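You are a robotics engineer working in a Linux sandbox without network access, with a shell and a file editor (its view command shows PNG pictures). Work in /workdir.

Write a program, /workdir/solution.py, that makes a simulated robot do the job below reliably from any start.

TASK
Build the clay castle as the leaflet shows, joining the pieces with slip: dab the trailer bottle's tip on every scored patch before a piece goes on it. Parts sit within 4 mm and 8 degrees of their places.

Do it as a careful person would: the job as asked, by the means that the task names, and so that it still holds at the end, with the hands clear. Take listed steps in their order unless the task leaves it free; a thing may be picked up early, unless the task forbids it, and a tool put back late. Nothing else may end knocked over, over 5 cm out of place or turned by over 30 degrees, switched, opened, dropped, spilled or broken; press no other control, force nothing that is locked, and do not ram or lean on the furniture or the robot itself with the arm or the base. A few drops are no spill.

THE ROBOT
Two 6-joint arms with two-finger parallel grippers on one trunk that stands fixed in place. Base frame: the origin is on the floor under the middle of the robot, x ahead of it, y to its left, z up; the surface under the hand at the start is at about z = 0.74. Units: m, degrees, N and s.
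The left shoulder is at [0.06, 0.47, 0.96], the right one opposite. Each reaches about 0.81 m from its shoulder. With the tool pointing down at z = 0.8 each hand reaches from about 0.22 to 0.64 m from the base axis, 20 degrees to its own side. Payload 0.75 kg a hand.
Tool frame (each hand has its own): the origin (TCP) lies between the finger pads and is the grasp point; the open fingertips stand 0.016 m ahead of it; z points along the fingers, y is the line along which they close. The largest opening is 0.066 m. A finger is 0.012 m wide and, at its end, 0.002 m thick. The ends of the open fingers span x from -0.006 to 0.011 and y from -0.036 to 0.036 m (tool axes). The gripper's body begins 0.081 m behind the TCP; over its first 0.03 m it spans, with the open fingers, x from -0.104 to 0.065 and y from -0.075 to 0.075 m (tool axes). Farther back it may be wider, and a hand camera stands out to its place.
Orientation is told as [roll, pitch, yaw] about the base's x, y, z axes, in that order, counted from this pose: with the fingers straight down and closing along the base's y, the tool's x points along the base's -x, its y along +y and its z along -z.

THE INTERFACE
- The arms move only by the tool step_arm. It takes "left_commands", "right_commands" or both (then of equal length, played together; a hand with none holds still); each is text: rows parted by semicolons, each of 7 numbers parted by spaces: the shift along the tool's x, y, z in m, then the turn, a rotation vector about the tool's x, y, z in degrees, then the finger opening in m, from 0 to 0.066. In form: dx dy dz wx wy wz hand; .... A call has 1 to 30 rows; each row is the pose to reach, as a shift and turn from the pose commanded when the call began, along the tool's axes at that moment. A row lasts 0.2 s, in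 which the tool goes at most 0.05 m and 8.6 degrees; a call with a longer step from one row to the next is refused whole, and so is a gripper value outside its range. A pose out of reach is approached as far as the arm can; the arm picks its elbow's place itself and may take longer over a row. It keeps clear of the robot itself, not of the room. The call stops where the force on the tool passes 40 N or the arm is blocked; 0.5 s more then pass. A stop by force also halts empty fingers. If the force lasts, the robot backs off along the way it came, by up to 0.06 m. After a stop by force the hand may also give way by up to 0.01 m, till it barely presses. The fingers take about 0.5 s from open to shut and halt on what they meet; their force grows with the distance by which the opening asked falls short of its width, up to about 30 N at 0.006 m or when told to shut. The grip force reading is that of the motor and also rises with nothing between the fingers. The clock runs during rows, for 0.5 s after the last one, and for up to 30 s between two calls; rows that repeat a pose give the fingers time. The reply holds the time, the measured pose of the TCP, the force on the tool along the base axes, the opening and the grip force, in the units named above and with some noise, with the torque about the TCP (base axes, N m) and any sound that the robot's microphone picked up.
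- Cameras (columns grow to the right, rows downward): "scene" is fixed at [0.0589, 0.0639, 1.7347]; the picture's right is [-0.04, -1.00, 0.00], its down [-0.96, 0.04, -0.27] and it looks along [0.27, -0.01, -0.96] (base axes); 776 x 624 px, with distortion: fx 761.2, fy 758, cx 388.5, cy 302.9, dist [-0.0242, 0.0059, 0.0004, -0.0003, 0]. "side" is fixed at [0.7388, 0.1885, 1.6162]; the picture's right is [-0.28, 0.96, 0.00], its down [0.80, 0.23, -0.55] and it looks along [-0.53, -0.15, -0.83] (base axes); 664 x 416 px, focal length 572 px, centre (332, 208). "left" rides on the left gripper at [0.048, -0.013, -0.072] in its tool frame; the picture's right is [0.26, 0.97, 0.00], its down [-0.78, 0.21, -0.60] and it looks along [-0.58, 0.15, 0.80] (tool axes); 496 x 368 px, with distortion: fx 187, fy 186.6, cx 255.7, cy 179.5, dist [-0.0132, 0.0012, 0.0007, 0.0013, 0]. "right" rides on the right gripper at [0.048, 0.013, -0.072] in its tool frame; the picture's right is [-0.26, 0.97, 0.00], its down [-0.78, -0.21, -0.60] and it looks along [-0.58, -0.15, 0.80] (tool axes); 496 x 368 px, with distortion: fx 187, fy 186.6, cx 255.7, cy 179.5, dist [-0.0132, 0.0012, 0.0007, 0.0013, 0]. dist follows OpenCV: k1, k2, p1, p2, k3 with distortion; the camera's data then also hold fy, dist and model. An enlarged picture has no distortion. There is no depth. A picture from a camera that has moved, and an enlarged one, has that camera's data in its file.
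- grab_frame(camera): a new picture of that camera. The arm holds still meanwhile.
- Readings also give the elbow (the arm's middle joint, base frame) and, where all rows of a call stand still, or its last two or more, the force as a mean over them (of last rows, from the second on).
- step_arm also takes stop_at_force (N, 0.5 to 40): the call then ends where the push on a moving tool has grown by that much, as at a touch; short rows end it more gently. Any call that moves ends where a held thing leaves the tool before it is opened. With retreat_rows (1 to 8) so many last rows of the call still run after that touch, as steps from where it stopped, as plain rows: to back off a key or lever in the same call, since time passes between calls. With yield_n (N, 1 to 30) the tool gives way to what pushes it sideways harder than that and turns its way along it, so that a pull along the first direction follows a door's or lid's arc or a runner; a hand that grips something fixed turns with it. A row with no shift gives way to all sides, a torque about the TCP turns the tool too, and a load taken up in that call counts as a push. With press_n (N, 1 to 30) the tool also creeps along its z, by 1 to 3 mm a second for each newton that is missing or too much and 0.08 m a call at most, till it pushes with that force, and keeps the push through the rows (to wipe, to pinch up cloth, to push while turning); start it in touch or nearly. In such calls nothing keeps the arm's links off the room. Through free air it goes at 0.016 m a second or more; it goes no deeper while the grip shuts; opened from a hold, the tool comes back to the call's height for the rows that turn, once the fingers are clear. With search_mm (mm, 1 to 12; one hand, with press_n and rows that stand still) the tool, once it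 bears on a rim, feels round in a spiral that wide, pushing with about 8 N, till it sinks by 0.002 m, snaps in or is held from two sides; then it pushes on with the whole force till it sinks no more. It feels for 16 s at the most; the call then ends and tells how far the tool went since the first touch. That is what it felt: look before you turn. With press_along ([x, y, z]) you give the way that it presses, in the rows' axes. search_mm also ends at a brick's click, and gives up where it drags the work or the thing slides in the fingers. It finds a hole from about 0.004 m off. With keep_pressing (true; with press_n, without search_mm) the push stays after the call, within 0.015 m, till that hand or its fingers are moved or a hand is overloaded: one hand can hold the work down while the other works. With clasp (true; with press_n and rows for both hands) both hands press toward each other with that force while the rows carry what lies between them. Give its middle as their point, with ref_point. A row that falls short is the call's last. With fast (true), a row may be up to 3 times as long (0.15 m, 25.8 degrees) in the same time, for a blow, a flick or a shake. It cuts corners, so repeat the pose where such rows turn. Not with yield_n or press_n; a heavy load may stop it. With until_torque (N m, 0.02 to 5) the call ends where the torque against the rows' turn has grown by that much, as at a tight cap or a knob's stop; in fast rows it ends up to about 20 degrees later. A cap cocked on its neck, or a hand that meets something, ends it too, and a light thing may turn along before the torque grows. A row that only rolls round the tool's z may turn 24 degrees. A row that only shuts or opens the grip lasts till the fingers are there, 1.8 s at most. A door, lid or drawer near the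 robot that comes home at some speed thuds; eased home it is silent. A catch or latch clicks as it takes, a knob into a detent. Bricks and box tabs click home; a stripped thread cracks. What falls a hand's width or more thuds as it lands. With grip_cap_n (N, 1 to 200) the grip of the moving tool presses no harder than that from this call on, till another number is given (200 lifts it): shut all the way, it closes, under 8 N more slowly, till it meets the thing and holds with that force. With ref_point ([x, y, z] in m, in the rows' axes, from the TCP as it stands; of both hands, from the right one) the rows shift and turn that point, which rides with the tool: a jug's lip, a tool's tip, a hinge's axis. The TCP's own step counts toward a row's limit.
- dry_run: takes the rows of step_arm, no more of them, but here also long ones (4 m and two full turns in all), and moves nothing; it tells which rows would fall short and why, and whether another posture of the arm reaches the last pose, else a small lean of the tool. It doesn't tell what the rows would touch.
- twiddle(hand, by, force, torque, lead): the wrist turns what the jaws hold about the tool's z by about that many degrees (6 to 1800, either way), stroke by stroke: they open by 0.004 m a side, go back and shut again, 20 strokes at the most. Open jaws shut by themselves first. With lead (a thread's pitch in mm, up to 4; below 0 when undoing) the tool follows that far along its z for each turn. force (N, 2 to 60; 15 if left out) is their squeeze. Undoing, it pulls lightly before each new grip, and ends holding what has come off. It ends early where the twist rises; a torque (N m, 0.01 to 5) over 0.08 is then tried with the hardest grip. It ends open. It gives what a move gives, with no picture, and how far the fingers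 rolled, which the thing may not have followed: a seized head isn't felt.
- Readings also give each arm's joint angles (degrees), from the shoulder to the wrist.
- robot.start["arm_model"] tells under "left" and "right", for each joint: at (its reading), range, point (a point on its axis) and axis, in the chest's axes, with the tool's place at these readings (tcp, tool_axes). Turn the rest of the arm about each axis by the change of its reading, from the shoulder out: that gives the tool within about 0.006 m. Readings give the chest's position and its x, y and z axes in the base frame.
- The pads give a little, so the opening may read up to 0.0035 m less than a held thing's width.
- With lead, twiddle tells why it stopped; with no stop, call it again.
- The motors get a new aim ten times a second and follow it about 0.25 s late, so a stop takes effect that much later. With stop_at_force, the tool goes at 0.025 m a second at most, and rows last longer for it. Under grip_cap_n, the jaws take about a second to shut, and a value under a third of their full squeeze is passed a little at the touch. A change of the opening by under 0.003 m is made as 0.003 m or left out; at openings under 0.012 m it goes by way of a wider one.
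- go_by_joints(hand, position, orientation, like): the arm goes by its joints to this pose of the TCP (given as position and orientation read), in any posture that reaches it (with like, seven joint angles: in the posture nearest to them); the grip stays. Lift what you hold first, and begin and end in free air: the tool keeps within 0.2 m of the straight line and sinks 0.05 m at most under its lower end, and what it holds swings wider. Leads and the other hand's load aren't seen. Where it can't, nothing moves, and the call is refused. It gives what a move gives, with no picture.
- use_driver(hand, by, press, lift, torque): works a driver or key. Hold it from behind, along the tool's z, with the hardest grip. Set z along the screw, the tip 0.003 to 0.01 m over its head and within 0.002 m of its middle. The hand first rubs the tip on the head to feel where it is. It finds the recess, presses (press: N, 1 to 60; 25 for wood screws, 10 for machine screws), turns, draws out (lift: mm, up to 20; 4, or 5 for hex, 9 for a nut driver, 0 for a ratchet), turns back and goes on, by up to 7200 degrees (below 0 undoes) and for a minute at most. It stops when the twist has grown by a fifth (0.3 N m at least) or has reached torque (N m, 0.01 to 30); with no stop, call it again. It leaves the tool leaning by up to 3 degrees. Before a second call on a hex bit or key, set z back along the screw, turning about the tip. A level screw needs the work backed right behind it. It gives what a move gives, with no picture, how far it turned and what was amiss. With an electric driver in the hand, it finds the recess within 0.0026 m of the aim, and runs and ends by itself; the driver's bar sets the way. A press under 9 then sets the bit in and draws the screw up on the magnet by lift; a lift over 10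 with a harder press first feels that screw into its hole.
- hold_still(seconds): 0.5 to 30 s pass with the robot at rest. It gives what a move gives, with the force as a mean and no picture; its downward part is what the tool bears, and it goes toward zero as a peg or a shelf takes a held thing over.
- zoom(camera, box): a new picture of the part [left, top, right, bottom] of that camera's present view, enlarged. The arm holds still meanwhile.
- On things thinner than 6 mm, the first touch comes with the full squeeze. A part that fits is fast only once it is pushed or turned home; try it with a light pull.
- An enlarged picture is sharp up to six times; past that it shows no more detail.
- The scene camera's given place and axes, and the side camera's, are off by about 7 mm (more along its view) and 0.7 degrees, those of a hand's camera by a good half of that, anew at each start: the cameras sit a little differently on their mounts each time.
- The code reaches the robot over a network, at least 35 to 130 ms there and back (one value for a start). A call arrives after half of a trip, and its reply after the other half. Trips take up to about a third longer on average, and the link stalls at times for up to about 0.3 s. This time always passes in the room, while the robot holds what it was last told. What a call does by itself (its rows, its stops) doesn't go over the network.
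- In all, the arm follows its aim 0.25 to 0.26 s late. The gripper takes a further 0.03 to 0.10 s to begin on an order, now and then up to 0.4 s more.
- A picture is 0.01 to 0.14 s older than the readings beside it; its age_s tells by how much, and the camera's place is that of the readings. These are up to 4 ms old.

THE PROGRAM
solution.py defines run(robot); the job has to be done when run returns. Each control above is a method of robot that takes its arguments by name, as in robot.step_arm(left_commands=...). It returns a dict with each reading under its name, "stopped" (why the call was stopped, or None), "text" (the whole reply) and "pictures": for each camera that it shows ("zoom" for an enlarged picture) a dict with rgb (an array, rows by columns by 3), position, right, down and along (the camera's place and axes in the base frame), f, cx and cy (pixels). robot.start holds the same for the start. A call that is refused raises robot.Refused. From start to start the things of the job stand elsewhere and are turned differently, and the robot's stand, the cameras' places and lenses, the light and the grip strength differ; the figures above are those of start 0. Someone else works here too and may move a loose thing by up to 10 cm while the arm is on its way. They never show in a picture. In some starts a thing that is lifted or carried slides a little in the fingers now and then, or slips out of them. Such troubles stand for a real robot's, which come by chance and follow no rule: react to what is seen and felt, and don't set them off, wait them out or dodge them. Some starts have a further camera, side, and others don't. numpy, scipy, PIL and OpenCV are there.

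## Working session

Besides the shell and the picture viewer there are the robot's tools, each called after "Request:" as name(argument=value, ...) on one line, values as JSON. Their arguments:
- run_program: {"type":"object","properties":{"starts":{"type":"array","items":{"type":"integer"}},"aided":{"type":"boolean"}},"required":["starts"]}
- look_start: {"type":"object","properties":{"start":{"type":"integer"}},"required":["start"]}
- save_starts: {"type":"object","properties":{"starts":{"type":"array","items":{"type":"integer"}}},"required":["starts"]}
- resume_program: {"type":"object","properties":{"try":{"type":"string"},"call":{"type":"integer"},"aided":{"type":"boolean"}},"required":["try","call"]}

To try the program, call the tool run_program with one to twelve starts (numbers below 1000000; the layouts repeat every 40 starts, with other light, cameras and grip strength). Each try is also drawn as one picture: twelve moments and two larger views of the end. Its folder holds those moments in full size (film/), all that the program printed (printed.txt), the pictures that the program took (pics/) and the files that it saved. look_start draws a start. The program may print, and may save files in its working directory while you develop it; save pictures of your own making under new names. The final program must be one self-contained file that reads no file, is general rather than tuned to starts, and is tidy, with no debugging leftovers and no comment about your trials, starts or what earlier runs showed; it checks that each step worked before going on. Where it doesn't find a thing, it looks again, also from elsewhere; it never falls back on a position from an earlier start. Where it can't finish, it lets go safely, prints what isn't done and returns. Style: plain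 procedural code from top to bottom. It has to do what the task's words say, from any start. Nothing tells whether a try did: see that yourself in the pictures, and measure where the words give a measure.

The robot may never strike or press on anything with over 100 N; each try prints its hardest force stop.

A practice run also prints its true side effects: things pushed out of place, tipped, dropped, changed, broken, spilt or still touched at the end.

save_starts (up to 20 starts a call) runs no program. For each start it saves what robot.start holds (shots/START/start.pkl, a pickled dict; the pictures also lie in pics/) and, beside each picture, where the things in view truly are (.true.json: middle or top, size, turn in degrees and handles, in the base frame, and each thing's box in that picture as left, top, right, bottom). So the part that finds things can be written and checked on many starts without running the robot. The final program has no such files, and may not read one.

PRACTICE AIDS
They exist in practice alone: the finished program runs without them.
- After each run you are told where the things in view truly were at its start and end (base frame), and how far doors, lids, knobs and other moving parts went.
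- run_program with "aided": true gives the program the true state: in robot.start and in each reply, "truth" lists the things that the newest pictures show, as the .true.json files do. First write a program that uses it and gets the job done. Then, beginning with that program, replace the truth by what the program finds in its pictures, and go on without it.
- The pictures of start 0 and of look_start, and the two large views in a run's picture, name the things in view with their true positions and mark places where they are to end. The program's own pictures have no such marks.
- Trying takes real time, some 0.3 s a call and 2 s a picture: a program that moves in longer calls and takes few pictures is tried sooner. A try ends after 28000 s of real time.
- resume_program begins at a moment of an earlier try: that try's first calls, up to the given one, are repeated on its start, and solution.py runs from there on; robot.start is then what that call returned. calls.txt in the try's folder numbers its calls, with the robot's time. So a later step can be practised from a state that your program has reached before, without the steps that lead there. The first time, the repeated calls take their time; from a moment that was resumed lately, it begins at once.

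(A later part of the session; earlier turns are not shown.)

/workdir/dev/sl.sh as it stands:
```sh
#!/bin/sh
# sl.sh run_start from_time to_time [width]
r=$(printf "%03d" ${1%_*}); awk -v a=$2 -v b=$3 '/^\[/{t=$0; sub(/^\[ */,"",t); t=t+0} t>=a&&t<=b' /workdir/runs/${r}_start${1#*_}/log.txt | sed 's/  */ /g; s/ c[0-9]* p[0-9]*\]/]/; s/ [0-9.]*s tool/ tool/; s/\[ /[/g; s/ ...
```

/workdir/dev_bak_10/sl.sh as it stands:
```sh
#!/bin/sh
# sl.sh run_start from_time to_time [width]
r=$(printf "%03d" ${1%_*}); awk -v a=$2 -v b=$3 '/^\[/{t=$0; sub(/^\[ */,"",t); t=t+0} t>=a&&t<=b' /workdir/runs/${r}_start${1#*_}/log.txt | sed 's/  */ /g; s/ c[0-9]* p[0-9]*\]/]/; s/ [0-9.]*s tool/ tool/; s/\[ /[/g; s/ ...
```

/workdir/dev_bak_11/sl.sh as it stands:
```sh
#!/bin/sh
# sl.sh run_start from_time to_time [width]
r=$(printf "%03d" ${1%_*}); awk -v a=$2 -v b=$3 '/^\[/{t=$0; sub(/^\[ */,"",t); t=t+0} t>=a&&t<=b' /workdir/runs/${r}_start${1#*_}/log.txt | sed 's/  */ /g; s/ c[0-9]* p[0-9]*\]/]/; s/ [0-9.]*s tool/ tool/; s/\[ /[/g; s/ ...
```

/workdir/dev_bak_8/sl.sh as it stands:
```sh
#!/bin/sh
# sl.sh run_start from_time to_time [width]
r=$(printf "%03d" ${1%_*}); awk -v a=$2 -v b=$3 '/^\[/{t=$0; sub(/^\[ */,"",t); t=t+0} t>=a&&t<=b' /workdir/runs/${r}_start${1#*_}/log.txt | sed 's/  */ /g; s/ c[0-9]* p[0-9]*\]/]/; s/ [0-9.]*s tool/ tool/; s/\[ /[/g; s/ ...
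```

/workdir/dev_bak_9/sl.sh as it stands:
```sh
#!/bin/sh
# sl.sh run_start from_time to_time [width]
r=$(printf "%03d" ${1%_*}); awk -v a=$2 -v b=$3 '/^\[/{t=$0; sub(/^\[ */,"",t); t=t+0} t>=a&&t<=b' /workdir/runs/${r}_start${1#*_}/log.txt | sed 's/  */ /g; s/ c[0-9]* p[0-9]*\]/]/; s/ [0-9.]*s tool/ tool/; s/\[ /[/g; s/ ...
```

Request:
run_program(starts=[5019,2022,6041,6042,6043,6045,6047,6048,6050,6051,6052,6054], aided=true)

```text
start 5019: the program ran to its end; ended at 1181 s after 626 calls; force stops 0; side effects: none; picture: runs/059_start5019/film.png
truly, at the start (base frame, m): castle floor middle [0.517, -0.136, 0.753], turned -93.0 degrees; gate wall middle [0.473, 0.07, 0.776], turned -90.0 degrees; window wall middle [0.545, 0.055, 0.776], turned -90.0 degrees; short wall middle [0.609, -0.001, 0.769], turned -178.0 degrees; round tower middle [0.412, 0.101, 0.783], turned -37.0 degrees; cone roof middle [0.409, -0.342, 0.769], turned 107.0 degrees; short wall middle [0.35, 0.013, 0.776], turned -98.0 degrees; round tower middle [0.615, 0.19, 0.768], turned -26.0 degrees; cone roof middle [0.36, -0.409, 0.769], turned -105.0 degrees; battlement roof middle [0.509, -0.305, 0.758], turned -90.0 degrees; square turret middle [0.364, 0.237, 0.754], turned 164.0 degrees; pyramid spire middle [0.381, -0.094, 0.765], turned -155.0 degrees; slip trailer bottle middle [0.495, -0.405, 0.829], turned -90.0 degrees; trailer stand middle [0.495, -0.405, 0.786], turned -90.0 degrees; clay pieces board middle [0.465, -0.12, 0.744], turned -90.0 degrees; wire scoring tool middle [0.625, 0.159, 0.746], turned -86.0 degrees
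truly, at the end (base frame, m): castle floor middle [0.518, -0.136, 0.753], turned -93.0 degrees; gate wall middle [0.503, -0.134, 0.786], turned -93.0 degrees; window wall middle [0.546, -0.138, 0.787], turned -94.0 degrees; short wall middle [0.526, -0.099, 0.786], turned 176.0 degrees; round tower middle [0.528, -0.067, 0.794], turned -146.0 degrees; cone roof middle [0.527, -0.066, 0.85], turned 179.0 degrees; short wall middle [0.522, -0.172, 0.786], turned -4.0 degrees; round tower middle [0.521, -0.204, 0.793], turned 81.0 degrees; cone roof middle [0.521, -0.204, 0.849], turned -136.0 degrees; battlement roof middle [0.524, -0.136, 0.824], turned 86.0 degrees; square turret middle [0.524, -0.137, 0.838], turned 177.0 degrees; pyramid spire middle [0.524, -0.137, 0.869], turned -93.0 degrees; slip trailer bottle middle [0.494, -0.406, 0.829], turned -101.0 degrees; trailer stand middle [0.494, -0.405, 0.786], turned -90.0 degrees; black engobe brush middle [0.618, 0.6, 0.746], turned -88.0 degrees
truly, parts that move: right table drawer slides from 0 (shut) to 320 (open) mm: 0 at the start, 0 to 0 on the way, 0 at the end
88 s: the turret is not where it seemed to lie
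191 s: the fingers did not get around the window wall

start 2022: the program ran to its end; ended at 1072 s after 560 calls; force stops 0; side effects: none; picture: runs/059_start2022/film.png
truly, at the start (base frame, m): castle floor middle [0.418, -0.12, 0.753], turned -90.0 degrees; gate wall middle [0.373, 0.07, 0.776], turned -90.0 degrees; window wall middle [0.445, 0.055, 0.776], turned -90.0 degrees; short wall middle [0.344, -0.036, 0.776], turned -96.0 degrees; round tower middle [0.539, 0.088, 0.759], turned 87.0 degrees; cone roof middle [0.254, -0.316, 0.769], turned 75.0 degrees; short wall middle [0.405, 0.203, 0.776], turned -57.0 degrees; round tower middle [0.473, 0.153, 0.783], turned -116.0 degrees; cone roof middle [0.309, -0.412, 0.769], turned -33.0 degrees; battlement roof middle [0.425, -0.298, 0.758], turned -90.0 degrees; square turret middle [0.315, -0.121, 0.762], turned -4.0 degrees; pyramid spire middle [0.254, -0.158, 0.765], turned 84.0 degrees; slip trailer bottle middle [0.395, -0.405, 0.829], turned -90.0 degrees; clay pieces board middle [0.365, -0.12, 0.744], turned -90.0 degrees; trailer stand middle [0.395, -0.405, 0.786], turned -90.0 degrees; castle leaflet middle [0.622, -0.14, 0.873], turned -90.0 degrees
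truly, at the end (base frame, m): castle floor middle [0.417, -0.121, 0.753], turned -90.0 degrees; gate wall middle [0.401, -0.121, 0.786], turned -90.0 degrees; window wall middle [0.447, -0.121, 0.786], turned -90.0 degrees; short wall middle [0.424, -0.084, 0.786], turned 179.0 degrees; round tower middle [0.423, -0.053, 0.794], turned 25.0 degrees; cone roof middle [0.423, -0.052, 0.849], turned 14.0 degrees; short wall middle [0.425, -0.157, 0.786], turned 179.0 degrees; round tower middle [0.424, -0.187, 0.794], turned -84.0 degrees; cone roof middle [0.422, -0.189, 0.849], turned 103.0 degrees; battlement roof middle [0.423, -0.12, 0.823], turned -90.0 degrees; square turret middle [0.422, -0.118, 0.838], turned 0.0 degrees; pyramid spire middle [0.421, -0.12, 0.869], turned 0.0 degrees; slip trailer bottle middle [0.393, -0.407, 0.829], turned -91.0 degrees; trailer stand middle [0.394, -0.406, 0.786], turned -91.0 degrees; slip brush middle [0.518, 0.37, 0.746], turned -93.0 degrees
833 s: the fingers did not get around the tower

start 6041: the program ran to its end; ended at 1002 s after 533 calls; force stops 0; side effects: none; picture: runs/059_start6041/film.png
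truly, at the start (base frame, m): castle floor middle [0.526, -0.135, 0.753], turned -90.0 degrees; gate wall middle [0.481, 0.055, 0.776], turned -90.0 degrees; window wall middle [0.553, 0.04, 0.776], turned -90.0 degrees; short wall middle [0.542, 0.105, 0.776], turned 178.0 degrees; round tower middle [0.508, 0.187, 0.783], turned -54.0 degrees; cone roof middle [0.412, -0.27, 0.769], turned -90.0 degrees; short wall middle [0.565, 0.161, 0.776], turned 30.0 degrees; round tower middle [0.399, 0.107, 0.783], turned -91.0 degrees; cone roof middle [0.371, -0.344, 0.769], turned -165.0 degrees; battlement roof middle [0.488, -0.306, 0.758], turned 93.0 degrees; square turret middle [0.442, -0.077, 0.762], turned -34.0 degrees; pyramid spire middle [0.42, -0.147, 0.765], turned 19.0 degrees; clay pieces board middle [0.473, -0.135, 0.744], turned -90.0 degrees; slip trailer bottle middle [0.502, -0.42, 0.829], turned -90.0 degrees; trailer stand middle [0.502, -0.42, 0.786], turned -90.0 degrees; wire scoring tool middle [0.623, 0.159, 0.746], turned -86.0 degrees
truly, at the end (base frame, m): castle floor middle [0.526, -0.135, 0.753], turned -90.0 degrees; gate wall middle [0.512, -0.135, 0.786], turned -90.0 degrees; window wall middle [0.556, -0.134, 0.786], turned -90.0 degrees; short wall middle [0.533, -0.097, 0.786], turned -1.0 degrees; round tower middle [0.532, -0.204, 0.794], turned -64.0 degrees; cone roof middle [0.534, -0.067, 0.85], turned -132.0 degrees; short wall middle [0.533, -0.17, 0.786], turned 179.0 degrees; round tower middle [0.534, -0.067, 0.794], turned 162.0 degrees; cone roof middle [0.533, -0.203, 0.849], turned 152.0 degrees; battlement roof middle [0.533, -0.136, 0.823], turned 90.0 degrees; square turret middle [0.534, -0.136,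 0.837], turned 0.0 degrees; pyramid spire middle [0.534, -0.135, 0.868], turned 89.0 degrees; slip trailer bottle middle [0.501, -0.419, 0.829], turned -97.0 degrees; trailer stand middle [0.501, -0.42, 0.786], turned -90.0 degrees
450 s: the roof is not where the right hand expected it
898 s: the right hand lost its hold

start 6042: the program ran to its end; ended at 978 s after 527 calls; force stops 0; side effects: none; picture: runs/059_start6042/film.png
truly, at the start (base frame, m): castle floor middle [0.418, -0.12, 0.753], turned -90.0 degrees; gate wall middle [0.373, 0.07, 0.776], turned -90.0 degrees; window wall middle [0.445, 0.055, 0.776], turned -90.0 degrees; short wall middle [0.449, 0.14, 0.776], turned 119.0 degrees; round tower middle [0.249, 0.022, 0.783], turned 42.0 degrees; cone roof middle [0.276, -0.233, 0.769], turned 150.0 degrees; short wall middle [0.348, -0.241, 0.776], turned -105.0 degrees; round tower middle [0.274, 0.164, 0.783], turned -46.0 degrees; cone roof middle [0.257, -0.16, 0.769], turned 55.0 degrees; battlement roof middle [0.425, -0.298, 0.758], turned -90.0 degrees; square turret middle [0.496, 0.121, 0.758], turned -90.0 degrees; pyramid spire middle [0.331, -0.094, 0.765], turned 42.0 degrees; slip trailer bottle middle [0.395, -0.405, 0.829], turned -90.0 degrees; trailer stand middle [0.395, -0.405, 0.786], turned -90.0 degrees; clay pieces board middle [0.365, -0.12, 0.744], turned -90.0 degrees; wire scoring tool middle [0.523, 0.159, 0.746], turned -86.0 degrees
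truly, at the end (base frame, m): castle floor middle [0.418, -0.12, 0.753], turned -90.0 degrees; gate wall middle [0.403, -0.12, 0.786], turned -90.0 degrees; window wall middle [0.449, -0.12, 0.786], turned -91.0 degrees; short wall middle [0.424, -0.157, 0.786], turned 179.0 degrees; round tower middle [0.424, -0.052, 0.793], turned -101.0 degrees; cone roof middle [0.423, -0.188, 0.849], turned 162.0 degrees; short wall middle [0.425, -0.082, 0.786], turned -1.0 degrees; round tower middle [0.424, -0.188, 0.793], turned -32.0 degrees; cone roof middle [0.424, -0.052, 0.849], turned -34.0 degrees; battlement roof middle [0.426, -0.12, 0.823], turned -90.0 degrees; square turret middle [0.426, -0.119, 0.838], turned 179.0 degrees; pyramid spire middle [0.426, -0.119, 0.869], turned 0.0 degrees; slip trailer bottle middle [0.386, -0.403, 0.829], turned -86.0 degrees; trailer stand middle [0.387, -0.403, 0.786], turned -90.0 degrees; black engobe brush middle [0.518, 0.6, 0.746], turned -88.0 degrees; left table drawer middle [0.459, 0.605, 0.633], slid to 0.0 (shut 0.0, open 0.32)
truly, parts that move: left table drawer slides from 0 (shut) to 320 (open) mm: 0 at the start, 0 to 0 on the way, 0 at the end
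703 s: the right hand lost its hold

start 6043: the program ran to its end; ended at 899 s after 486 calls; force stops 0; side effects: none; picture: runs/059_start6043/film.png
truly, at the start (base frame, m): castle floor middle [0.476, -0.177, 0.753], turned -90.0 degrees; gate wall middle [0.432, 0.013, 0.776], turned -90.0 degrees; window wall middle [0.504, -0.002, 0.776], turned -90.0 degrees; short wall middle [0.446, 0.134, 0.776], turned 51.0 degrees; round tower middle [0.32, -0.008, 0.783], turned -97.0 degrees; cone roof middle [0.311, -0.145, 0.769], turned -2.0 degrees; short wall middle [0.38, -0.18, 0.776], turned 119.0 degrees; round tower middle [0.342, 0.087, 0.783], turned 176.0 degrees; cone roof middle [0.329, -0.47, 0.769], turned 34.0 degrees; battlement roof middle [0.338, -0.293, 0.758], turned 90.0 degrees; square turret middle [0.53, -0.31, 0.762], turned -64.0 degrees; pyramid spire middle [0.433, -0.38, 0.765], turned 15.0 degrees; slip trailer bottle middle [0.451, -0.462, 0.829], turned -90.0 degrees; trailer stand middle [0.451, -0.462, 0.786], turned -90.0 degrees; clay pieces board middle [0.422, -0.177, 0.744], turned -90.0 degrees; wire scoring tool middle [0.573, 0.109, 0.746], turned -86.0 degrees
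truly, at the end (base frame, m): castle floor middle [0.474, -0.179, 0.753], turned -91.0 degrees; gate wall middle [0.458, -0.179, 0.786], turned -91.0 degrees; window wall middle [0.502, -0.179, 0.786], turned -91.0 degrees; short wall middle [0.479, -0.215, 0.786], turned 178.0 degrees; round tower middle [0.481, -0.11, 0.793], turned 82.0 degrees; cone roof middle [0.481, -0.111, 0.849], turned 15.0 degrees; short wall middle [0.481, -0.141, 0.786], turned 180.0 degrees; round tower middle [0.478, -0.249, 0.793], turned -156.0 degrees; cone roof middle [0.479, -0.248, 0.849], turned 18.0 degrees; battlement roof middle [0.48, -0.18, 0.823], turned 89.0 degrees; square turret middle [0.479, -0.18, 0.838], turned -90.0 degrees; pyramid spire middle [0.481, -0.18, 0.869], turned -1.0 degrees; slip trailer bottle middle [0.448, -0.462, 0.829], turned -91.0 degrees; trailer stand middle [0.449, -0.462, 0.786], turned -91.0 degrees; black engobe brush middle [0.568, 0.55, 0.746], turned -88.0 degrees

start 6045: the program ran to its end; ended at 919 s after 517 calls; force stops 0; side effects: none; picture: runs/059_start6045/film.png
truly, at the start (base frame, m): castle floor middle [0.438, -0.103, 0.753], turned 88.0 degrees; gate wall middle [0.373, 0.07, 0.776], turned -90.0 degrees; window wall middle [0.445, 0.055, 0.776], turned -90.0 degrees; short wall middle [0.307, -0.157, 0.776], turned -24.0 degrees; round tower middle [0.455, 0.2, 0.783], turned 38.0 degrees; cone roof middle [0.316, -0.207, 0.769], turned 92.0 degrees; short wall middle [0.279, -0.113, 0.776], turned 152.0 degrees; round tower middle [0.321, 0.202, 0.783], turned 31.0 degrees; cone roof middle [0.287, -0.374, 0.769], turned -73.0 degrees; battlement roof middle [0.449, -0.261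, 0.758], turned -92.0 degrees; square turret middle [0.343, -0.105, 0.762], turned -178.0 degrees; pyramid spire middle [0.255, -0.028, 0.765], turned -173.0 degrees; slip trailer bottle middle [0.395, -0.405, 0.829], turned -90.0 degrees; trailer stand middle [0.395, -0.405, 0.786], turned -90.0 degrees; clay pieces board middle [0.365, -0.12, 0.744], turned -90.0 degrees; wire scoring tool middle [0.523, 0.159, 0.746], turned -86.0 degrees
truly, at the end (base frame, m): castle floor middle [0.438, -0.103, 0.753], turned 88.0 degrees; gate wall middle [0.454, -0.103, 0.786], turned -92.0 degrees; window wall middle [0.411, -0.101, 0.786], turned -92.0 degrees; short wall middle [0.431, -0.141, 0.786], turned 176.0 degrees; round tower middle [0.43, -0.172, 0.794], turned 51.0 degrees; cone roof middle [0.429, -0.17, 0.849], turned 76.0 degrees; short wall middle [0.434, -0.066, 0.786], turned 177.0 degrees; round tower middle [0.434, -0.036, 0.793], turned 74.0 degrees; cone roof middle [0.435, -0.035, 0.849], turned 104.0 degrees; battlement roof middle [0.433, -0.103, 0.823], turned -92.0 degrees; square turret middle [0.432, -0.104, 0.838], turned 178.0 degrees; pyramid spire middle [0.432, -0.102, 0.869], turned 178.0 degrees; slip trailer bottle middle [0.391, -0.408, 0.829], turned -89.0 degrees; trailer stand middle [0.39, -0.407, 0.786], turned -92.0 degrees; black engobe brush middle [0.518, 0.6, 0.746], turned -88.0 degrees; slip brush middle [0.518, 0.37, 0.746], turned -93.0 degrees
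658 s: the tower is not where the right hand expected it

start 6047: the program ran to its end; ended at 1037 s after 575 calls; force stops 0; side effects: none; picture: runs/059_start6047/film.png
truly, at the start (base frame, m): castle floor middle [0.418, -0.07, 0.753], turned -90.0 degrees; gate wall middle [0.373, 0.12, 0.776], turned -90.0 degrees; window wall middle [0.445, 0.105, 0.776], turned -90.0 degrees; short wall middle [0.266, -0.047, 0.776], turned 63.0 degrees; round tower middle [0.258, 0.25, 0.783], turned -80.0 degrees; cone roof middle [0.344, -0.212, 0.769], turned -11.0 degrees; short wall middle [0.391, 0.047, 0.776], turned 175.0 degrees; round tower middle [0.475, 0.205, 0.783], turned -34.0 degrees; cone roof middle [0.256, -0.263, 0.769], turned -90.0 degrees; battlement roof middle [0.425, -0.248, 0.758], turned -90.0 degrees; square turret middle [0.311, 0.144, 0.762], turned -61.0 degrees; pyramid spire middle [0.361, -0.283, 0.765], turned 3.0 degrees; slip trailer bottle middle [0.395, -0.355, 0.829], turned -90.0 degrees; trailer stand middle [0.395, -0.355, 0.786], turned -90.0 degrees; clay pieces board middle [0.365, -0.07, 0.744], turned -90.0 degrees; castle leaflet middle [0.622, -0.09, 0.873], turned -90.0 degrees
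truly, at the end (base frame, m): castle floor middle [0.419, -0.07, 0.753], turned -90.0 degrees; gate wall middle [0.404, -0.069, 0.786], turned -90.0 degrees; window wall middle [0.45, -0.069, 0.787], turned -89.0 degrees; short wall middle [0.425, -0.108, 0.786], turned -1.0 degrees; round tower middle [0.425, 0.0, 0.794], turned -109.0 degrees; cone roof middle [0.425, -0.001, 0.849], turned 95.0 degrees; short wall middle [0.425, -0.033, 0.786], turned 180.0 degrees; round tower middle [0.426, -0.139, 0.794], turned -34.0 degrees; cone roof middle [0.426, -0.137, 0.849], turned -75.0 degrees; battlement roof middle [0.426, -0.069, 0.824], turned -90.0 degrees; square turret middle [0.426, -0.068, 0.839], turned 180.0 degrees; pyramid spire middle [0.424, -0.07, 0.87], turned 90.0 degrees; slip trailer bottle middle [0.395, -0.353, 0.829], turned -87.0 degrees; black engobe brush middle [0.518, 0.65, 0.746], turned -88.0 degrees; trailer stand middle [0.394, -0.355, 0.786], turned -90.0 degrees; slip brush middle [0.518, 0.42, 0.746], turned -93.0 degrees
691 s: the right hand lost its hold
772 s: the tower is not where the left hand expected it

start 6048: the program ran to its end; ended at 1051 s after 560 calls; force stops 0; side effects: none; picture: runs/059_start6048/film.png
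truly, at the start (base frame, m): castle floor middle [0.518, -0.052, 0.753], turned -90.0 degrees; gate wall middle [0.472, 0.138, 0.776], turned -90.0 degrees; window wall middle [0.544, 0.123, 0.776], turned -90.0 degrees; short wall middle [0.419, 0.2, 0.776], turned 86.0 degrees; round tower middle [0.626, 0.246, 0.768], turned 59.0 degrees; cone roof middle [0.405, -0.188, 0.769], turned -90.0 degrees; short wall middle [0.408, 0.048, 0.776], turned 40.0 degrees; round tower middle [0.471, 0.218, 0.783], turned -13.0 degrees; cone roof middle [0.406, -0.268, 0.769], turned -90.0 degrees; battlement roof middle [0.544, -0.242, 0.758], turned -70.0 degrees; square turret middle [0.367, -0.32, 0.762], turned 96.0 degrees; pyramid spire middle [0.376, -0.052, 0.765], turned 135.0 degrees; slip trailer bottle middle [0.496, -0.337, 0.829], turned -90.0 degrees; trailer stand middle [0.496, -0.337, 0.786], turned -90.0 degrees; clay pieces board middle [0.465, -0.052, 0.744], turned -90.0 degrees; castle leaflet middle [0.722, -0.09, 0.873], turned -90.0 degrees
truly, at the end (base frame, m): castle floor middle [0.518, -0.052, 0.753], turned -90.0 degrees; gate wall middle [0.503, -0.052, 0.786], turned 91.0 degrees; window wall middle [0.548, -0.053, 0.786], turned -89.0 degrees; short wall middle [0.524, -0.09, 0.786], turned -1.0 degrees; round tower middle [0.525, -0.121, 0.793], turned 11.0 degrees; cone roof middle [0.524, 0.015, 0.849], turned -32.0 degrees; short wall middle [0.524, -0.015, 0.786], turned -1.0 degrees; round tower middle [0.525, 0.016, 0.794], turned -119.0 degrees; cone roof middle [0.525, -0.122, 0.849], turned 0.0 degrees; battlement roof middle [0.525, -0.053, 0.823], turned 90.0 degrees; square turret middle [0.524, -0.052, 0.838], turned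 91.0 degrees; pyramid spire middle [0.525, -0.05, 0.869], turned 180.0 degrees; slip trailer bottle middle [0.495, -0.338, 0.829], turned -87.0 degrees; trailer stand middle [0.494, -0.338, 0.786], turned -90.0 degrees; black engobe brush middle [0.618, 0.65, 0.746], turned -88.0 degrees; slip brush middle [0.618, 0.42, 0.746], turned -93.0 degrees
truly, parts that move: right table drawer slides from 0 (shut) to 320 (open) mm: 0 at the start, 0 to 0 on the way, 0 at the end
777 s: the tower is not where the right hand expected it

start 6050: the program ran to its end; ended at 1051 s after 573 calls; force stops 0; side effects: none; picture: runs/059_start6050/film.png
truly, at the start (base frame, m): castle floor middle [0.523, -0.095, 0.753], turned -90.0 degrees; gate wall middle [0.478, 0.095, 0.776], turned -90.0 degrees; window wall middle [0.55, 0.08, 0.776], turned -90.0 degrees; short wall middle [0.522, 0.198, 0.776], turned 144.0 degrees; round tower middle [0.355, -0.045, 0.783], turned -95.0 degrees; cone roof middle [0.41, -0.184, 0.769], turned -13.0 degrees; short wall middle [0.45, 0.214, 0.776], turned -6.0 degrees; round tower middle [0.366, 0.061, 0.783], turned 162.0 degrees; cone roof middle [0.405, -0.405, 0.769], turned -70.0 degrees; battlement roof middle [0.509, -0.26, 0.758], turned 79.0 degrees; square turret middle [0.393, 0.151, 0.762], turned -45.0 degrees; pyramid spire middle [0.362, -0.117, 0.765], turned -58.0 degrees; slip trailer bottle middle [0.5, -0.38, 0.829], turned -90.0 degrees; clay pieces board middle [0.47, -0.095, 0.744], turned -90.0 degrees; trailer stand middle [0.5, -0.38, 0.786], turned -90.0 degrees; castle leaflet middle [0.722, -0.14, 0.873], turned -90.0 degrees
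truly, at the end (base frame, m): castle floor middle [0.524, -0.095, 0.753], turned -90.0 degrees; gate wall middle [0.508, -0.095, 0.786], turned -90.0 degrees; window wall middle [0.554, -0.096, 0.786], turned -90.0 degrees; short wall middle [0.529, -0.059, 0.786], turned -1.0 degrees; round tower middle [0.53, -0.028, 0.794], turned -170.0 degrees; cone roof middle [0.529, -0.028, 0.849], turned 16.0 degrees; short wall middle [0.53, -0.132, 0.786], turned 180.0 degrees; round tower middle [0.531, -0.164, 0.793], turned -151.0 degrees; cone roof middle [0.531, -0.163, 0.849], turned -58.0 degrees; battlement roof middle [0.531, -0.096, 0.823], turned -90.0 degrees; square turret middle [0.531, -0.097, 0.838], turned 0.0 degrees; pyramid spire middle [0.53, -0.096, 0.868], turned -90.0 degrees; slip trailer bottle middle [0.496, -0.382, 0.829], turned -94.0 degrees; trailer stand middle [0.497, -0.381, 0.786], turned -90.0 degrees; black engobe brush middle [0.618, 0.6, 0.746], turned -88.0 degrees
521 s: the right hand lost its hold

start 6051: the program ran to its end; ended at 984 s after 491 calls; force stops 0; side effects: none; picture: runs/059_start6051/film.png
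truly, at the start (base frame, m): castle floor middle [0.372, -0.054, 0.753], turned -88.0 degrees; gate wall middle [0.373, 0.12, 0.776], turned -90.0 degrees; window wall middle [0.445, 0.105, 0.776], turned -90.0 degrees; short wall middle [0.459, 0.023, 0.776], turned 166.0 degrees; round tower middle [0.266, 0.172, 0.783], turned 23.0 degrees; cone roof middle [0.295, -0.206, 0.769], turned -176.0 degrees; short wall middle [0.251, 0.257, 0.776], turned -18.0 degrees; round tower middle [0.515, 0.101, 0.776], turned -15.0 degrees; cone roof middle [0.259, -0.367, 0.769], turned 172.0 degrees; battlement roof middle [0.397, -0.248, 0.758], turned -94.0 degrees; square turret middle [0.26, 0.06, 0.762], turned -83.0 degrees; pyramid spire middle [0.468, -0.33, 0.765], turned 168.0 degrees; slip trailer bottle middle [0.395, -0.355, 0.829], turned -90.0 degrees; clay pieces board middle [0.365, -0.07, 0.744], turned -90.0 degrees; wire scoring tool middle [0.523, 0.209, 0.746], turned -86.0 degrees; trailer stand middle [0.395, -0.355, 0.786], turned -90.0 degrees
truly, at the end (base frame, m): castle floor middle [0.371, -0.055, 0.753], turned -88.0 degrees; gate wall middle [0.356, -0.056, 0.786], turned 93.0 degrees; window wall middle [0.401, -0.052, 0.786], turned -87.0 degrees; short wall middle [0.377, -0.016, 0.786], turned -178.0 degrees; round tower middle [0.382, -0.122, 0.793], turned 42.0 degrees; cone roof middle [0.375, 0.015, 0.849], turned 140.0 degrees; short wall middle [0.38, -0.09, 0.786], turned 1.0 degrees; round tower middle [0.375, 0.016, 0.794], turned -92.0 degrees; cone roof middle [0.381, -0.123, 0.849], turned 115.0 degrees; battlement roof middle [0.378, -0.056, 0.824], turned -88.0 degrees; square turret middle [0.378, -0.055, 0.838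], turned -87.0 degrees; pyramid spire middle [0.378, -0.054, 0.87], turned -88.0 degrees; slip trailer bottle middle [0.394, -0.357, 0.829], turned -89.0 degrees; trailer stand middle [0.394, -0.355, 0.786], turned -90.0 degrees; black engobe brush middle [0.518, 0.65, 0.746], turned -88.0 degrees; slip brush middle [0.518, 0.42, 0.746], turned -93.0 degrees

start 6052: the program ran to its end; ended at 1026 s after 512 calls; force stops 0; side effects: none; picture: runs/059_start6052/film.png
truly, at the start (base frame, m): castle floor middle [0.369, 0.03, 0.753], turned -90.0 degrees; gate wall middle [0.323, 0.22, 0.776], turned -90.0 degrees; window wall middle [0.395, 0.205, 0.776], turned -90.0 degrees; short wall middle [0.222, 0.297, 0.776], turned -79.0 degrees; round tower middle [0.422, 0.322, 0.783], turned -84.0 degrees; cone roof middle [0.248, -0.089, 0.769], turned -127.0 degrees; short wall middle [0.348, 0.16, 0.776], turned -2.0 degrees; round tower middle [0.32, 0.405, 0.757], turned -1.0 degrees; cone roof middle [0.283, -0.171, 0.769], turned -57.0 degrees; battlement roof middle [0.375, -0.148, 0.758], turned -90.0 degrees; square turret middle [0.225, 0.086, 0.762], turned -63.0 degrees; pyramid spire middle [0.225, 0.013, 0.765], turned 16.0 degrees; slip trailer bottle middle [0.345, -0.255, 0.829], turned -90.0 degrees; clay pieces board middle [0.315, 0.03, 0.744], turned -90.0 degrees; trailer stand middle [0.345, -0.255, 0.786], turned -90.0 degrees; wire scoring tool middle [0.473, 0.309, 0.746], turned -86.0 degrees
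truly, at the end (base frame, m): castle floor middle [0.363, 0.039, 0.753], turned -90.0 degrees; gate wall middle [0.345, 0.039, 0.786], turned -92.0 degrees; window wall middle [0.392, 0.038, 0.786], turned -90.0 degrees; short wall middle [0.369, -0.001, 0.786], turned 178.0 degrees; round tower middle [0.368, 0.107, 0.793], turned -82.0 degrees; cone roof middle [0.37, 0.108, 0.849], turned -114.0 degrees; short wall middle [0.367, 0.074, 0.786], turned 180.0 degrees; round tower middle [0.368, -0.032, 0.794], turned 93.0 degrees; cone roof middle [0.368, -0.03, 0.849], turned -117.0 degrees; battlement roof middle [0.368, 0.037, 0.823], turned 89.0 degrees; square turret middle [0.369, 0.037, 0.838], turned -90.0 degrees; pyramid spire middle [0.369, 0.038, 0.869], turned 90.0 degrees; slip brush middle [0.468, 0.52, 0.746], turned -93.0 degrees; black engobe brush middle [0.468, 0.75, 0.746], turned -88.0 degrees; slip trailer bottle middle [0.34, -0.259, 0.829], turned -94.0 degrees; wooden spoon middle [0.512, 0.45, 0.747], turned -89.0 degrees

start 6054: the program ran to its end; ended at 964 s after 494 calls; force stops 0; side effects: none; picture: runs/059_start6054/film.png
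truly, at the start (base frame, m): castle floor middle [0.469, -0.02, 0.753], turned -90.0 degrees; gate wall middle [0.423, 0.17, 0.776], turned -90.0 degrees; window wall middle [0.495, 0.155, 0.776], turned -90.0 degrees; short wall middle [0.393, -0.122, 0.776], turned 4.0 degrees; round tower middle [0.489, 0.302, 0.783], turned 28.0 degrees; cone roof middle [0.31, -0.315, 0.769], turned 122.0 degrees; short wall middle [0.342, 0.271, 0.776], turned 18.0 degrees; round tower middle [0.328, -0.061, 0.783], turned -89.0 degrees; cone roof middle [0.325, -0.216, 0.769], turned -10.0 degrees; battlement roof middle [0.496, -0.192, 0.758], turned -149.0 degrees; square turret middle [0.331, 0.008, 0.762], turned -73.0 degrees; pyramid spire middle [0.308, 0.15, 0.765], turned 177.0 degrees; slip trailer bottle middle [0.445, -0.305, 0.829], turned -90.0 degrees; trailer stand middle [0.445, -0.305, 0.786], turned -90.0 degrees; clay pieces board middle [0.415, -0.02, 0.744], turned -90.0 degrees; castle leaflet middle [0.672, -0.04, 0.873], turned -90.0 degrees
truly, at the end (base frame, m): castle floor middle [0.469, -0.019, 0.753], turned -89.0 degrees; gate wall middle [0.453, -0.02, 0.786], turned -89.0 degrees; window wall middle [0.498, -0.018, 0.786], turned -89.0 degrees; short wall middle [0.475, 0.02, 0.787], turned 0.0 degrees; round tower middle [0.476, -0.088, 0.794], turned 25.0 degrees; cone roof middle [0.476, -0.087, 0.849], turned -74.0 degrees; short wall middle [0.476, -0.056, 0.786], turned 0.0 degrees; round tower middle [0.475, 0.048, 0.793], turned -147.0 degrees; cone roof middle [0.475, 0.05, 0.849], turned 139.0 degrees; battlement roof middle [0.474, -0.021, 0.823], turned 91.0 degrees; square turret middle [0.474, -0.019, 0.838], turned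 -89.0 degrees; pyramid spire middle [0.474, -0.019, 0.869], turned -90.0 degrees; slip trailer bottle middle [0.446, -0.305, 0.829], turned -89.0 degrees; trailer stand middle [0.444, -0.305, 0.786], turned -90.0 degrees; slip brush middle [0.568, 0.47, 0.746], turned -93.0 degrees
truly, parts that move: right table drawer slides from 0 (shut) to 320 (open) mm: 0 at the start, 0 to 0 on the way, 0 at the end
```

```bash
cd /workdir; python3 dev/score.py 59; cd dev; python3 retouch.py 59; sh sl.sh 59_5019 60 215 170 | grep -v "miss \[" | head -50
```

```text
059_start2022 11 max 3.4 mm 1 deg tilt 1 | shor(-1.0,1.5,0.0) roun(-2.3,0.5,1.0) squa(-3.0,-1.5,-0.0) pyra(-1.0,-2.5,-0.0)
059_start5019 11 max 2.6 mm 1 deg tilt 1 | cone(-2.1,-1.2,1.0)
059_start6041 11 max 2.1 mm 1 deg tilt 2 | wind(-1.0,1.5,0.0) cone(0.3,1.5,1.0) shor(-2.0,0.5,0.0) roun(0.3,1.5,1.0) squa(1.0,1.5,-1.0) pyra(0.0,1.5,-1.0)
059_start6042 11 max 2.5 mm 1 deg tilt 1 | wind(0.0,2.5,0.0) squa(-1.0,1.5,-0.0) pyra(-1.0,1.5,-0.0)
059_start6043 11 max 2.1 mm 1 deg tilt 1 | roun(1.6,-1.3,0.0)
059_start6045 11 max 1.8 mm 2 deg tilt 1 | 
059_start6047 11 max 2.9 mm 1 deg tilt 5 | wind(-1.0,2.5,1.0) roun(-1.7,-0.5,1.0) squa(-2.0,0.5,1.0) pyra(0.0,-1.5,1.0)
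059_start6048 11 max 2.1 mm 1 deg tilt 1 | wind(1.0,1.5,0.0) pyra(-2.0,0.5,-0.0)
059_start6050 11 max 2.1 mm 1 deg tilt 0 | wind(1.0,1.5,0.0) shor(1.0,-1.5,0.0) cone(1.3,-1.5,-0.0) squa(2.0,0.5,-0.0)
059_start6051 11 max 2.7 mm 1 deg tilt 1 | wind(-2.0,1.6,0.0) shor(-1.8,0.9,0.0) roun(-1.0,2.2,0.0) shor(-1.7,1.3,0.0) roun(-2.5,-0.0,1.0)
059_start6052 11 max 3.2 mm 2 deg tilt 1 | gate(-0.0,-2.5,0.0) shor(3.0,-0.5,0.0) shor(2.0,-2.5,0.0) roun(2.7,-1.5,1.0) batt(2.0,-1.5,-0.0) squa(2.0,-0.5,-0.0)
059_start6054 11 max 2.6 mm 1 deg tilt 1 | shor(-1.9,0.2,1.0) batt(2.1,-1.5,-0.0)
['window wall'] 1 12 err rms 1.67 max 2.7  >3: 0 | tilt mean 0.50 max 5 | floor move mean 0.08 | first miss 1.00 last 1.00
['gate wall', 'short wall'] 1 29 err rms 1.14 max 2.6  >3: 0 | tilt mean 0.14 max 1 | floor move mean 0.25 | first miss 0.81 last 0.81
['gate wall', 'short wall'] 2 5 err rms 1.86 max 2.9  >3: 0 | tilt mean 0.00 max 0 | floor move mean 0.57 | first miss 1.53 last 1.21
['gate wall', 'short wall'] 3 2 err rms 4.56 max 4.9  >3: 2 | tilt mean 0.50 max 1 | floor move mean 4.33 | first miss 1.69 last 4.48
['roof', 'turret', 'spire'] 1 32 err rms 1.50 max 3.4  >3: 1 | tilt mean 0.53 max 2 | floor move mean 0.00 | first miss 0.79 last 0.79
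['roof', 'turret', 'spire'] 2 4 err rms 1.75 max 2.5  >3: 0 | tilt mean 0.25 max 1 | floor move mean 1.06 | first miss 1.92 last 1.16
['tower', 'cone'] 1 42 err rms 1.33 max 2.5  >3: 0 | tilt mean 0.33 max 2 | floor move mean 0.05 | first miss 0.83 last 0.83
['tower', 'cone'] 2 6 err rms 2.04 max 3.1  >3: 1 | tilt mean 0.50 max 1 | floor move mean 0.17 | first miss 1.62 last 0.98
059_start2022 570 turret err 3.4 tilt 2 floor 0.0 [-0.6  1.4  2.8]
059_start6043 269 short wall err 4.2 tilt 0 floor 2.8 [-1.1  0.6  3. ] [-2.5  2.7  2.9] [-3.2  3.5  2.7]
059_start6047 233 window wall err 2.7 tilt 5 floor 0.0 [0.7 0.8 2.8]
059_start6052 256 short wall err 4.9 tilt 1 floor 5.8 [-1.5 -1.5  3.5] [-1.8 -2.7  3.5] [-3.6 -2.2  1.3]
059_start6052 817 tower err 3.1 tilt 0 floor 1.0 [-0.5 -0.6  1.6] [0.5 0.  1.8]
[62] L6 r q0.95 h tool[-0.8 -0.8 0.5][0.1 -0.2 0.2]
[65] L7 r q1.00 h tool[0.2 0.3 -0.4][0. 0. -0.1]
[65] ROUND ['window wall', 'short wall', 'short wall', 'gate wall']
[71] L8 l q0.27 h tool[0.1 -0.1 -0.][-0.1 0. -0.] turret(134,0.36,0.31)[0. 0. 0.][0. 0. 0.]
[75] L9 l q0.99 h tool[0.1 -0.6 0.9][0.1 -0.1 -0.]
[80] L10 l q0.12 h tool[0 0.1 -0.3][0. 0. 0.] turret(107,0.32,0.21)[0. 0. 0.][0. 0. 0.]
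[84] L11 l q0.99 h tool[0.1 0.2 0.1][0.1 0 0.]
[88] L12 l q0.00 h tool[0. 0 -0.1][0 0 -0.] turret(136,0.58,0.29)[0. 0. 0.][0. 0. 0.]
!!!! 88 s: the turret is not where it seemed to lie
[88] recover 
[92] P13 9.8s lost [] tipped [('bottle', 0), ('turret', 7), ('short wall', 15), ('short wall', 0), ('tower', 69)] unknown ['turret', 'short wall', 'tower']
[109] L14 l q0.97 h tool[-0.4 -0.6 0.1][0. 0. -0.]
[109] ROUND ['window wall', 'short wall', 'short wall', 'gate wall']
[113] L15 l q0.63 h tool[0.3 0.6 0.][0.1 0 0.] turret(131,0.66,0.51)[0.7 -1.4 27.2][165. -45.4 4.1]
[117] L16 l q0.74 h tool[1.2 1. 1.][0.1 0.1 -0.] turret(127,0.76,0.58)[-5.3 -15.8 -20.][94.5 -23.9 3.5]
[123] L17 l q0.77 h tool[-0.5 -0.5 -1.][0.2 0.1 -0.1] turret(133,0.79,0.58)[2.6 2.7 4.6][-5.7 3. 1.]
[128] L18 l q0.89 h tool[-0.6 -0.2 0.4][0 0 0.] turret(130,0.92,0.81)[-1.2 0. 1.3][0.1 -0.1 0.1]
[139] L19 r q0.81 h tool[-0.1 1.7 0.2][0.3 -0.2 0.] short wall(159,0.84,0.74)[-17.3 -8.7 9.4][-14.3 51.4 0.2]
[146] L20 r q0.92 h tool[-0.1 0.1 1.4][0.4 0.1 0.1] short wall(131,0.98,0.65)[-4.3 -0.3 5.4][-0.5 -5. -1.3]
[147] L21 r q0.80 h tool[-0.1 -0.2 0.2][0.1 -0.2 0.] short wall(125,0.92,0.53)[6.6 -0.4 -7.3][1.6 2.7 1.2]
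[152] L22 r q0.86 h tool[0.3 -0.3 -0.3][0.1 -0.1 -0.1] short wall(136,0.89,0.72)[-2.4 -0.1 3.5][-0.8 2.2 -0.2]
[156] L23 r q0.73 h tool[-0.2 -0.3 -0.2][0 -0.2 0.1] short wall(149,0.75,0.65)[0.3 0.3 -0.9][-0.9 0. -0.2]
[160] L24 r q0.86 h tool[0.9 0.7 -0.4][0.1 0.1 -0.1] short wall(145,0.88,0.68)[-0.1 0.1 -1.6][-0.8 0. 0.6]
[163] L25 r q0.86 h tool[0.6 0.7 1.2][-0.2 0.1 -0.] short wall(153,0.89,0.81)[1.1 -0.4 0.3][0.8 -0.4 -0.2]
[173] L26 l q0.85 h tool[0.7 -0.4 -0.2][-0.1 0 0.] tower(146,0.88,0.80)[0.2 1.4 -0.9][-6.3 1.2 -2.]
[177] L27 l q0.77 h tool[0.3 0.2 0.1][-0.1 -0.1 -0.] tower(149,0.80,0.59)[1.3 2.7 0.6][-3.7 -0.8 -1.9]
[180] L28 l q0.80 h tool[-0.1 -0.3 0.1][0 -0.1 -0.] tower(147,0.82,0.67)[0.3 -2.4 -1.1][-0.1 -2.1 0.6]
[180] pick window wall left tilt 30 at [541.9 35.3 748.] cost 5.4 
[184] L29 l q0.66 h tool[-0.1 -0.2 0.4][-0.2 -0.2 -0.] window wall(277,0.80,0.38)[-0.3 0.4 -0.][0. 0.1 0.2]
!!!! 191 s: the fingers did not get around the window wall
[191] recover 
[197] P30 0.4s lost [] tipped [('bottle', 0), ('turret', 91), ('short wall', 54), ('short wall', 0), ('tower', 68)] unknown []
[197] ROUND ['window wall', 'short wall', 'short wall', 'gate wall']
[197] pick window wall left tilt 30 at [541.6 35.7 748.] cost 5.4 
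[204] L31 l q0.78 h tool[-0.1 0.3 -0.5][0 0.1 -0.] window wall(283,0.88,0.50)[0.1 0.2 0.][0. 0. 0.]
[207] fingers 0.0 -> 9.1
[209] put_down window wall on board
[213] L32 l q0.99 h0.83 tool[0.4 0.1 0.2][0. 0.2 0.1] held(300)[0.2 -0.6 0.9][0.8 0.2 -0.1] true-mine [0.7 1.2 1.4]
```

```bash
cd /workdir/dev; sh sl.sh 59_6047 222 256 200; sh sl.sh 59_6043 269 305 200; sh sl.sh 59_6052 256 292 200
```

```text
[226] miss [-0.1 1.1 1.8][0. 0.1 -0.2] F [1.5, -0.4, 1.8]
[226] L35 l q0.76 h tool[-0.9 -1.1 0.9][0.2 -0.4 0.1] window wall(246,0.78,0.74)[0.5 0.2 0.][0 0. -0.]
[229] miss [0.3 1.6 0.8][0.3 -0.2 -0.2] F [0.6, 0.5, 1.6]
[231] miss [0.4 -0.5 1.4][0 -0.1 0.1] F [1.9, -0.2, 2.7]
[232] fingers 0.0 -> 9.1
[233] bring_to_castle window wall
[236] L36 l q0.97 h0.86 tool[-0.6 -0.1 -1.2][-0.1 0.1 -0.1] floor(116,0.97,0.86)[0.3 0.2 0.][0. 0. 0.1] held(197)[-1.6 4.3 1.4][-4.8 -0.6 -1.8] true-mine [2. 0. -0.7]
[239] miss [-2.1 -0.7 -1.4][-0.1 0.5 -0.2] F [1.8, -1.5, 1.3]
[239] L37 l q1.08 h0.86 tool[0. -0.3 -0.][0 0.1 0.1] held(190)[0.2 0.3 1.4][-0.1 0.6 -0.1] true-mine [1.8 0.7 1.1]
[242] miss [-1.3 1.8 -4.3][0.6 0.5 -0.1] F [-5.1, 6.3, -0.1]
[242] L38 l q1.11 h0.86 tool[0 0.2 -0.2][0. 0. 0.] held(189)[0.2 0.1 0.8][0.1 0.5 -0.1] true-mine [2. 1. 1.7]
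[244] miss [0.7 -1.1 1.5][-0.2 -0.3 0.1] F [-0.4, 1.8, 2.0]
[244] L39 l q1.09 h0.86 tool[0. 0.1 0.3][0 0. -0.] held(195)[0. 0. 0.][0 0. -0.1] true-mine [1.5 1.1 1.8]
[247] miss [0.2 -1.3 1.9][-0.1 -0.1 0.] F [1.2, -1.1, 0.6]
[247] L40 l q1.10 h0.78 tool[0.2 0.1 -0.3][0. 0 0.] held(126)[-0.7 -0.3 -1.][0.1 -1.5 0.3] true-mine [1.6 -0.1 1.5]
[249] touch miss [0.7 0.8 2.8][-0.2 -0.1 -0.] F [-3.7, 5.2, 4.1]
[249] touch_down -> 0.3 0.0s
[251] fingers 33.6 -> 34.2
[252] measure_castle 1
[254] L41 l q0.65 h tool[-0.4 0. 0.1][0 0.1 -0.] window wall(86,0.67,0.50)[-0.6 -0.3 -0.][0. 0 0.2] floor(184,0.99,0.91)[0. 0.2 0.][0 0. -0.] true-mine [2.2 0.7 1.6]
[254] SEAT window wall off [-0.3 0.1] true-mine [2.2 0.7 1.6]
[254] take_in window wall age [136]
[254] measure_castle -1
[256] L42 l q0.74 h tool[0.1 0 0.1][0.1 -0.2 0.1] floor(331,0.76,0.70)[-0.2 -0.2 -0.][0 0.1 -0.]
[256] seats true-mine win -0.4 1.9
[256] pick short wall right tilt 20 at [412.4 41.1 748.] cost 2.1 
[269] bring_to_castle short wall
[273] L41 r q0.90 h0.69/0.69 tool[-0.4 0. -0.2][0.1 0 0.] floor(475,0.90,0.88)[0.1 0.1 -0.][0 0 -0.] held(139)[0.1 -0.3 1.5][-0.4 1.2 -0.7] true-mine [2. 0.2 2.2]
[276] miss [0.5 1. -1.][-0.1 0. 0.] F [0.3, -0.8, 1.9]
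[276] L42 r q1.06 h0.72 tool[0. 0.1 -0.1][0. 0 0.] held(139)[0. 0. -0.1][-0.1 0. 0.2] true-mine [1.8 0.1 2.6]
[279] miss [-0.3 -0.4 0.9][0 0.1 -0.3] F [-0.7, -0.7, 2.1]
[279] L43 r q0.93 h0.83 tool[0.1 0.1 0.2][0 -0.1 0.1] held(73)[-0.1 -0.1 0.3][0.1 0 -0.3] true-mine [1.7 0.3 2.7]
[282] touch miss [-0.3 0.5 1.][-0.1 -0.2 0.2] F [2.0, 1.0, 5.1]
[284] touch miss [-1.1 0.6 3.][0.1 0. 0.4] F [1.0, 0.4, 6.6]
[284] touch_down -> -1.7 0.0s
[286] touch miss [-2.2 1.9 1.2][0 -0.1 0.5] F [1.9, 0.6, 6.5]
[288] touch miss [-2.5 2.7 2.9][0.3 -0.1 0.5] F [0.2, 1.1, 7.4]
[288] touch_down -> -1.8 0.0s
[290] touch miss [-3.2 2.9 1.2][0. 0. 0.3] F [-1.1, 0.0, 4.0]
[292] touch miss [-3.2 3.5 2.7][0.1 0. 0.6] F [1.1, 1.8, 10.6]
[292] touch_down -> -2.0 0.0s
[294] fingers 33.6 -> 33.3
[294] L44 r q0.76 h tool[0.2 0.4 0.1][0.1 0. -0.] short wall(95,0.78,0.58)[0.5 -0.1 -0.][0 0. -0.7] floor(509,0.79,0.75)[-1.8 -1.4 0.][0 0 -0.3] true-mine [0.8 0.4 0.5]
[294] set_anew short wall True
[295] fingers 0.0 -> 9.3
[298] touch miss [0.5 0.7 2.4][0.2 -0.1 0.1] F [2.4, 0.7, 6.5]
[298] touch_down -> -0.1 0.0s
[299] fingers 33.6 -> 33.3
[301] measure_castle 1
[302] L45 r q0.67 h tool[0. -0.4 -0.2][0 0.1 -0.] short wall(81,0.69,0.54)[-0.2 -0.2 0.][0 0 -0.1] floor(557,0.85,0.79)[-0.1 -0.2 -0.][0 0 0.] true-mine [0 0.4 0.6]
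[302] SEAT short wall off [-0.6 0.1] true-mine [0. 0.5 0.6]
[302] take_in short wall age [136]
[302] measure_castle -1
[305] L46 r q0.89 h tool[-0.1 -0.2 -0.2][0 0.1 0.] floor(540,0.91,0.80)[-0.1 -0.1 0.][0 0 -0.]
[305] seats true-mine win -1.2 0.5 sho -0.4 -0.2
[305] pick short wall right tilt 0 at [351.7 -91. 748.] cost 0.4 
[256] bring_to_castle short wall
[264] L39 l q0.91 h0.73 tool[0.2 -0.9 -0.4][0.1 0.3 -0.] floor(471,0.92,0.83)[0.5 0.2 0.][0 -0.1 0.] held(175)[0.3 -0.3 0.8][0. 1.4 -1.1] true-mine [0.3 -0.1 1.3]
[266] miss [-0.5 -2.6 -0.4][-0.1 -0.3 -0.1] F [0.9, 0.0, 2.3]
[266] L40 l q1.04 h0.71 tool[0.3 0 0.1][0 0 0.] held(159)[-0.7 0.1 0.4][-0.2 -0.5 0.8] true-mine [0.4 -0.2 2.2]
[270] miss [-0.3 2.3 -0.][-0.2 -0.1 0.] F [1.2, -0.1, 0.8]
[270] L41 l q0.92 h0.76 tool[-0.2 -0.2 0.3][0.1 -0.1 -0.] held(122)[-0.2 0.1 0.2][-0.1 0 -0.3] true-mine [0.2 0.2 2.4]
[272] touch miss [0.2 -0.7 1.1][0.2 -0.1 0.2] F [0.3, 0.8, 6.3]
[275] touch miss [-1.5 -1.5 3.5][0.2 0.1 0.1] F [2.5, -2.4, 10.5]
[275] touch_down -> -1.2 0.0s
[277] touch miss [-2.1 -2.8 1.2][0.1 0.3 -0.4] F [2.0, -2.6, 7.7]
[279] touch miss [-1.8 -2.7 3.5][0.4 0.4 -0.3] F [0.2, -0.9, 11.7]
[279] touch_down -> -1.2 0.0s
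[281] touch miss [-3.6 -2.2 1.3][0.1 0.4 -0.3] F [-0.1, -1.3, 7.2]
[281] touch_down -> -1.2 0.0s
[283] fingers 33.6 -> 33.4
[283] L42 l q0.72 h tool[0.3 -0.2 -0.1][0 -0.1 -0.] short wall(103,0.86,0.62)[1.8 0.2 0.][0. 0. 1.4] floor(544,0.74,0.69)[-2.7 4.2 -0.][0. 0. -0.6] true-mine [-0.9 -0.7 0.6]
[283] set_anew short wall True
[284] fingers 0.0 -> 9.4
[287] touch miss [0.2 -0.9 2.7][0.4 0.3 0.1] F [1.8, -1.8, 10.0]
[287] touch_down -> 0.2 0.0s
[288] fingers 33.6 -> 33.4
[290] measure_castle 1
[292] L43 l q0.68 h tool[-0.5 0.4 -0.][0. 0.1 -0.] short wall(90,0.74,0.61)[-1.6 -0.1 0.][-0.1 0. 0.3] floor(578,0.81,0.75)[-0.7 1.3 -0.][0. -0.1 -0.1] true-mine [-0.2 0.5 0.6]
[292] SEAT short wall off [1.5 -1.5] true-mine [-0.2 0.5 0.6]
[292] take_in short wall age [149]
[292] measure_castle -1
```

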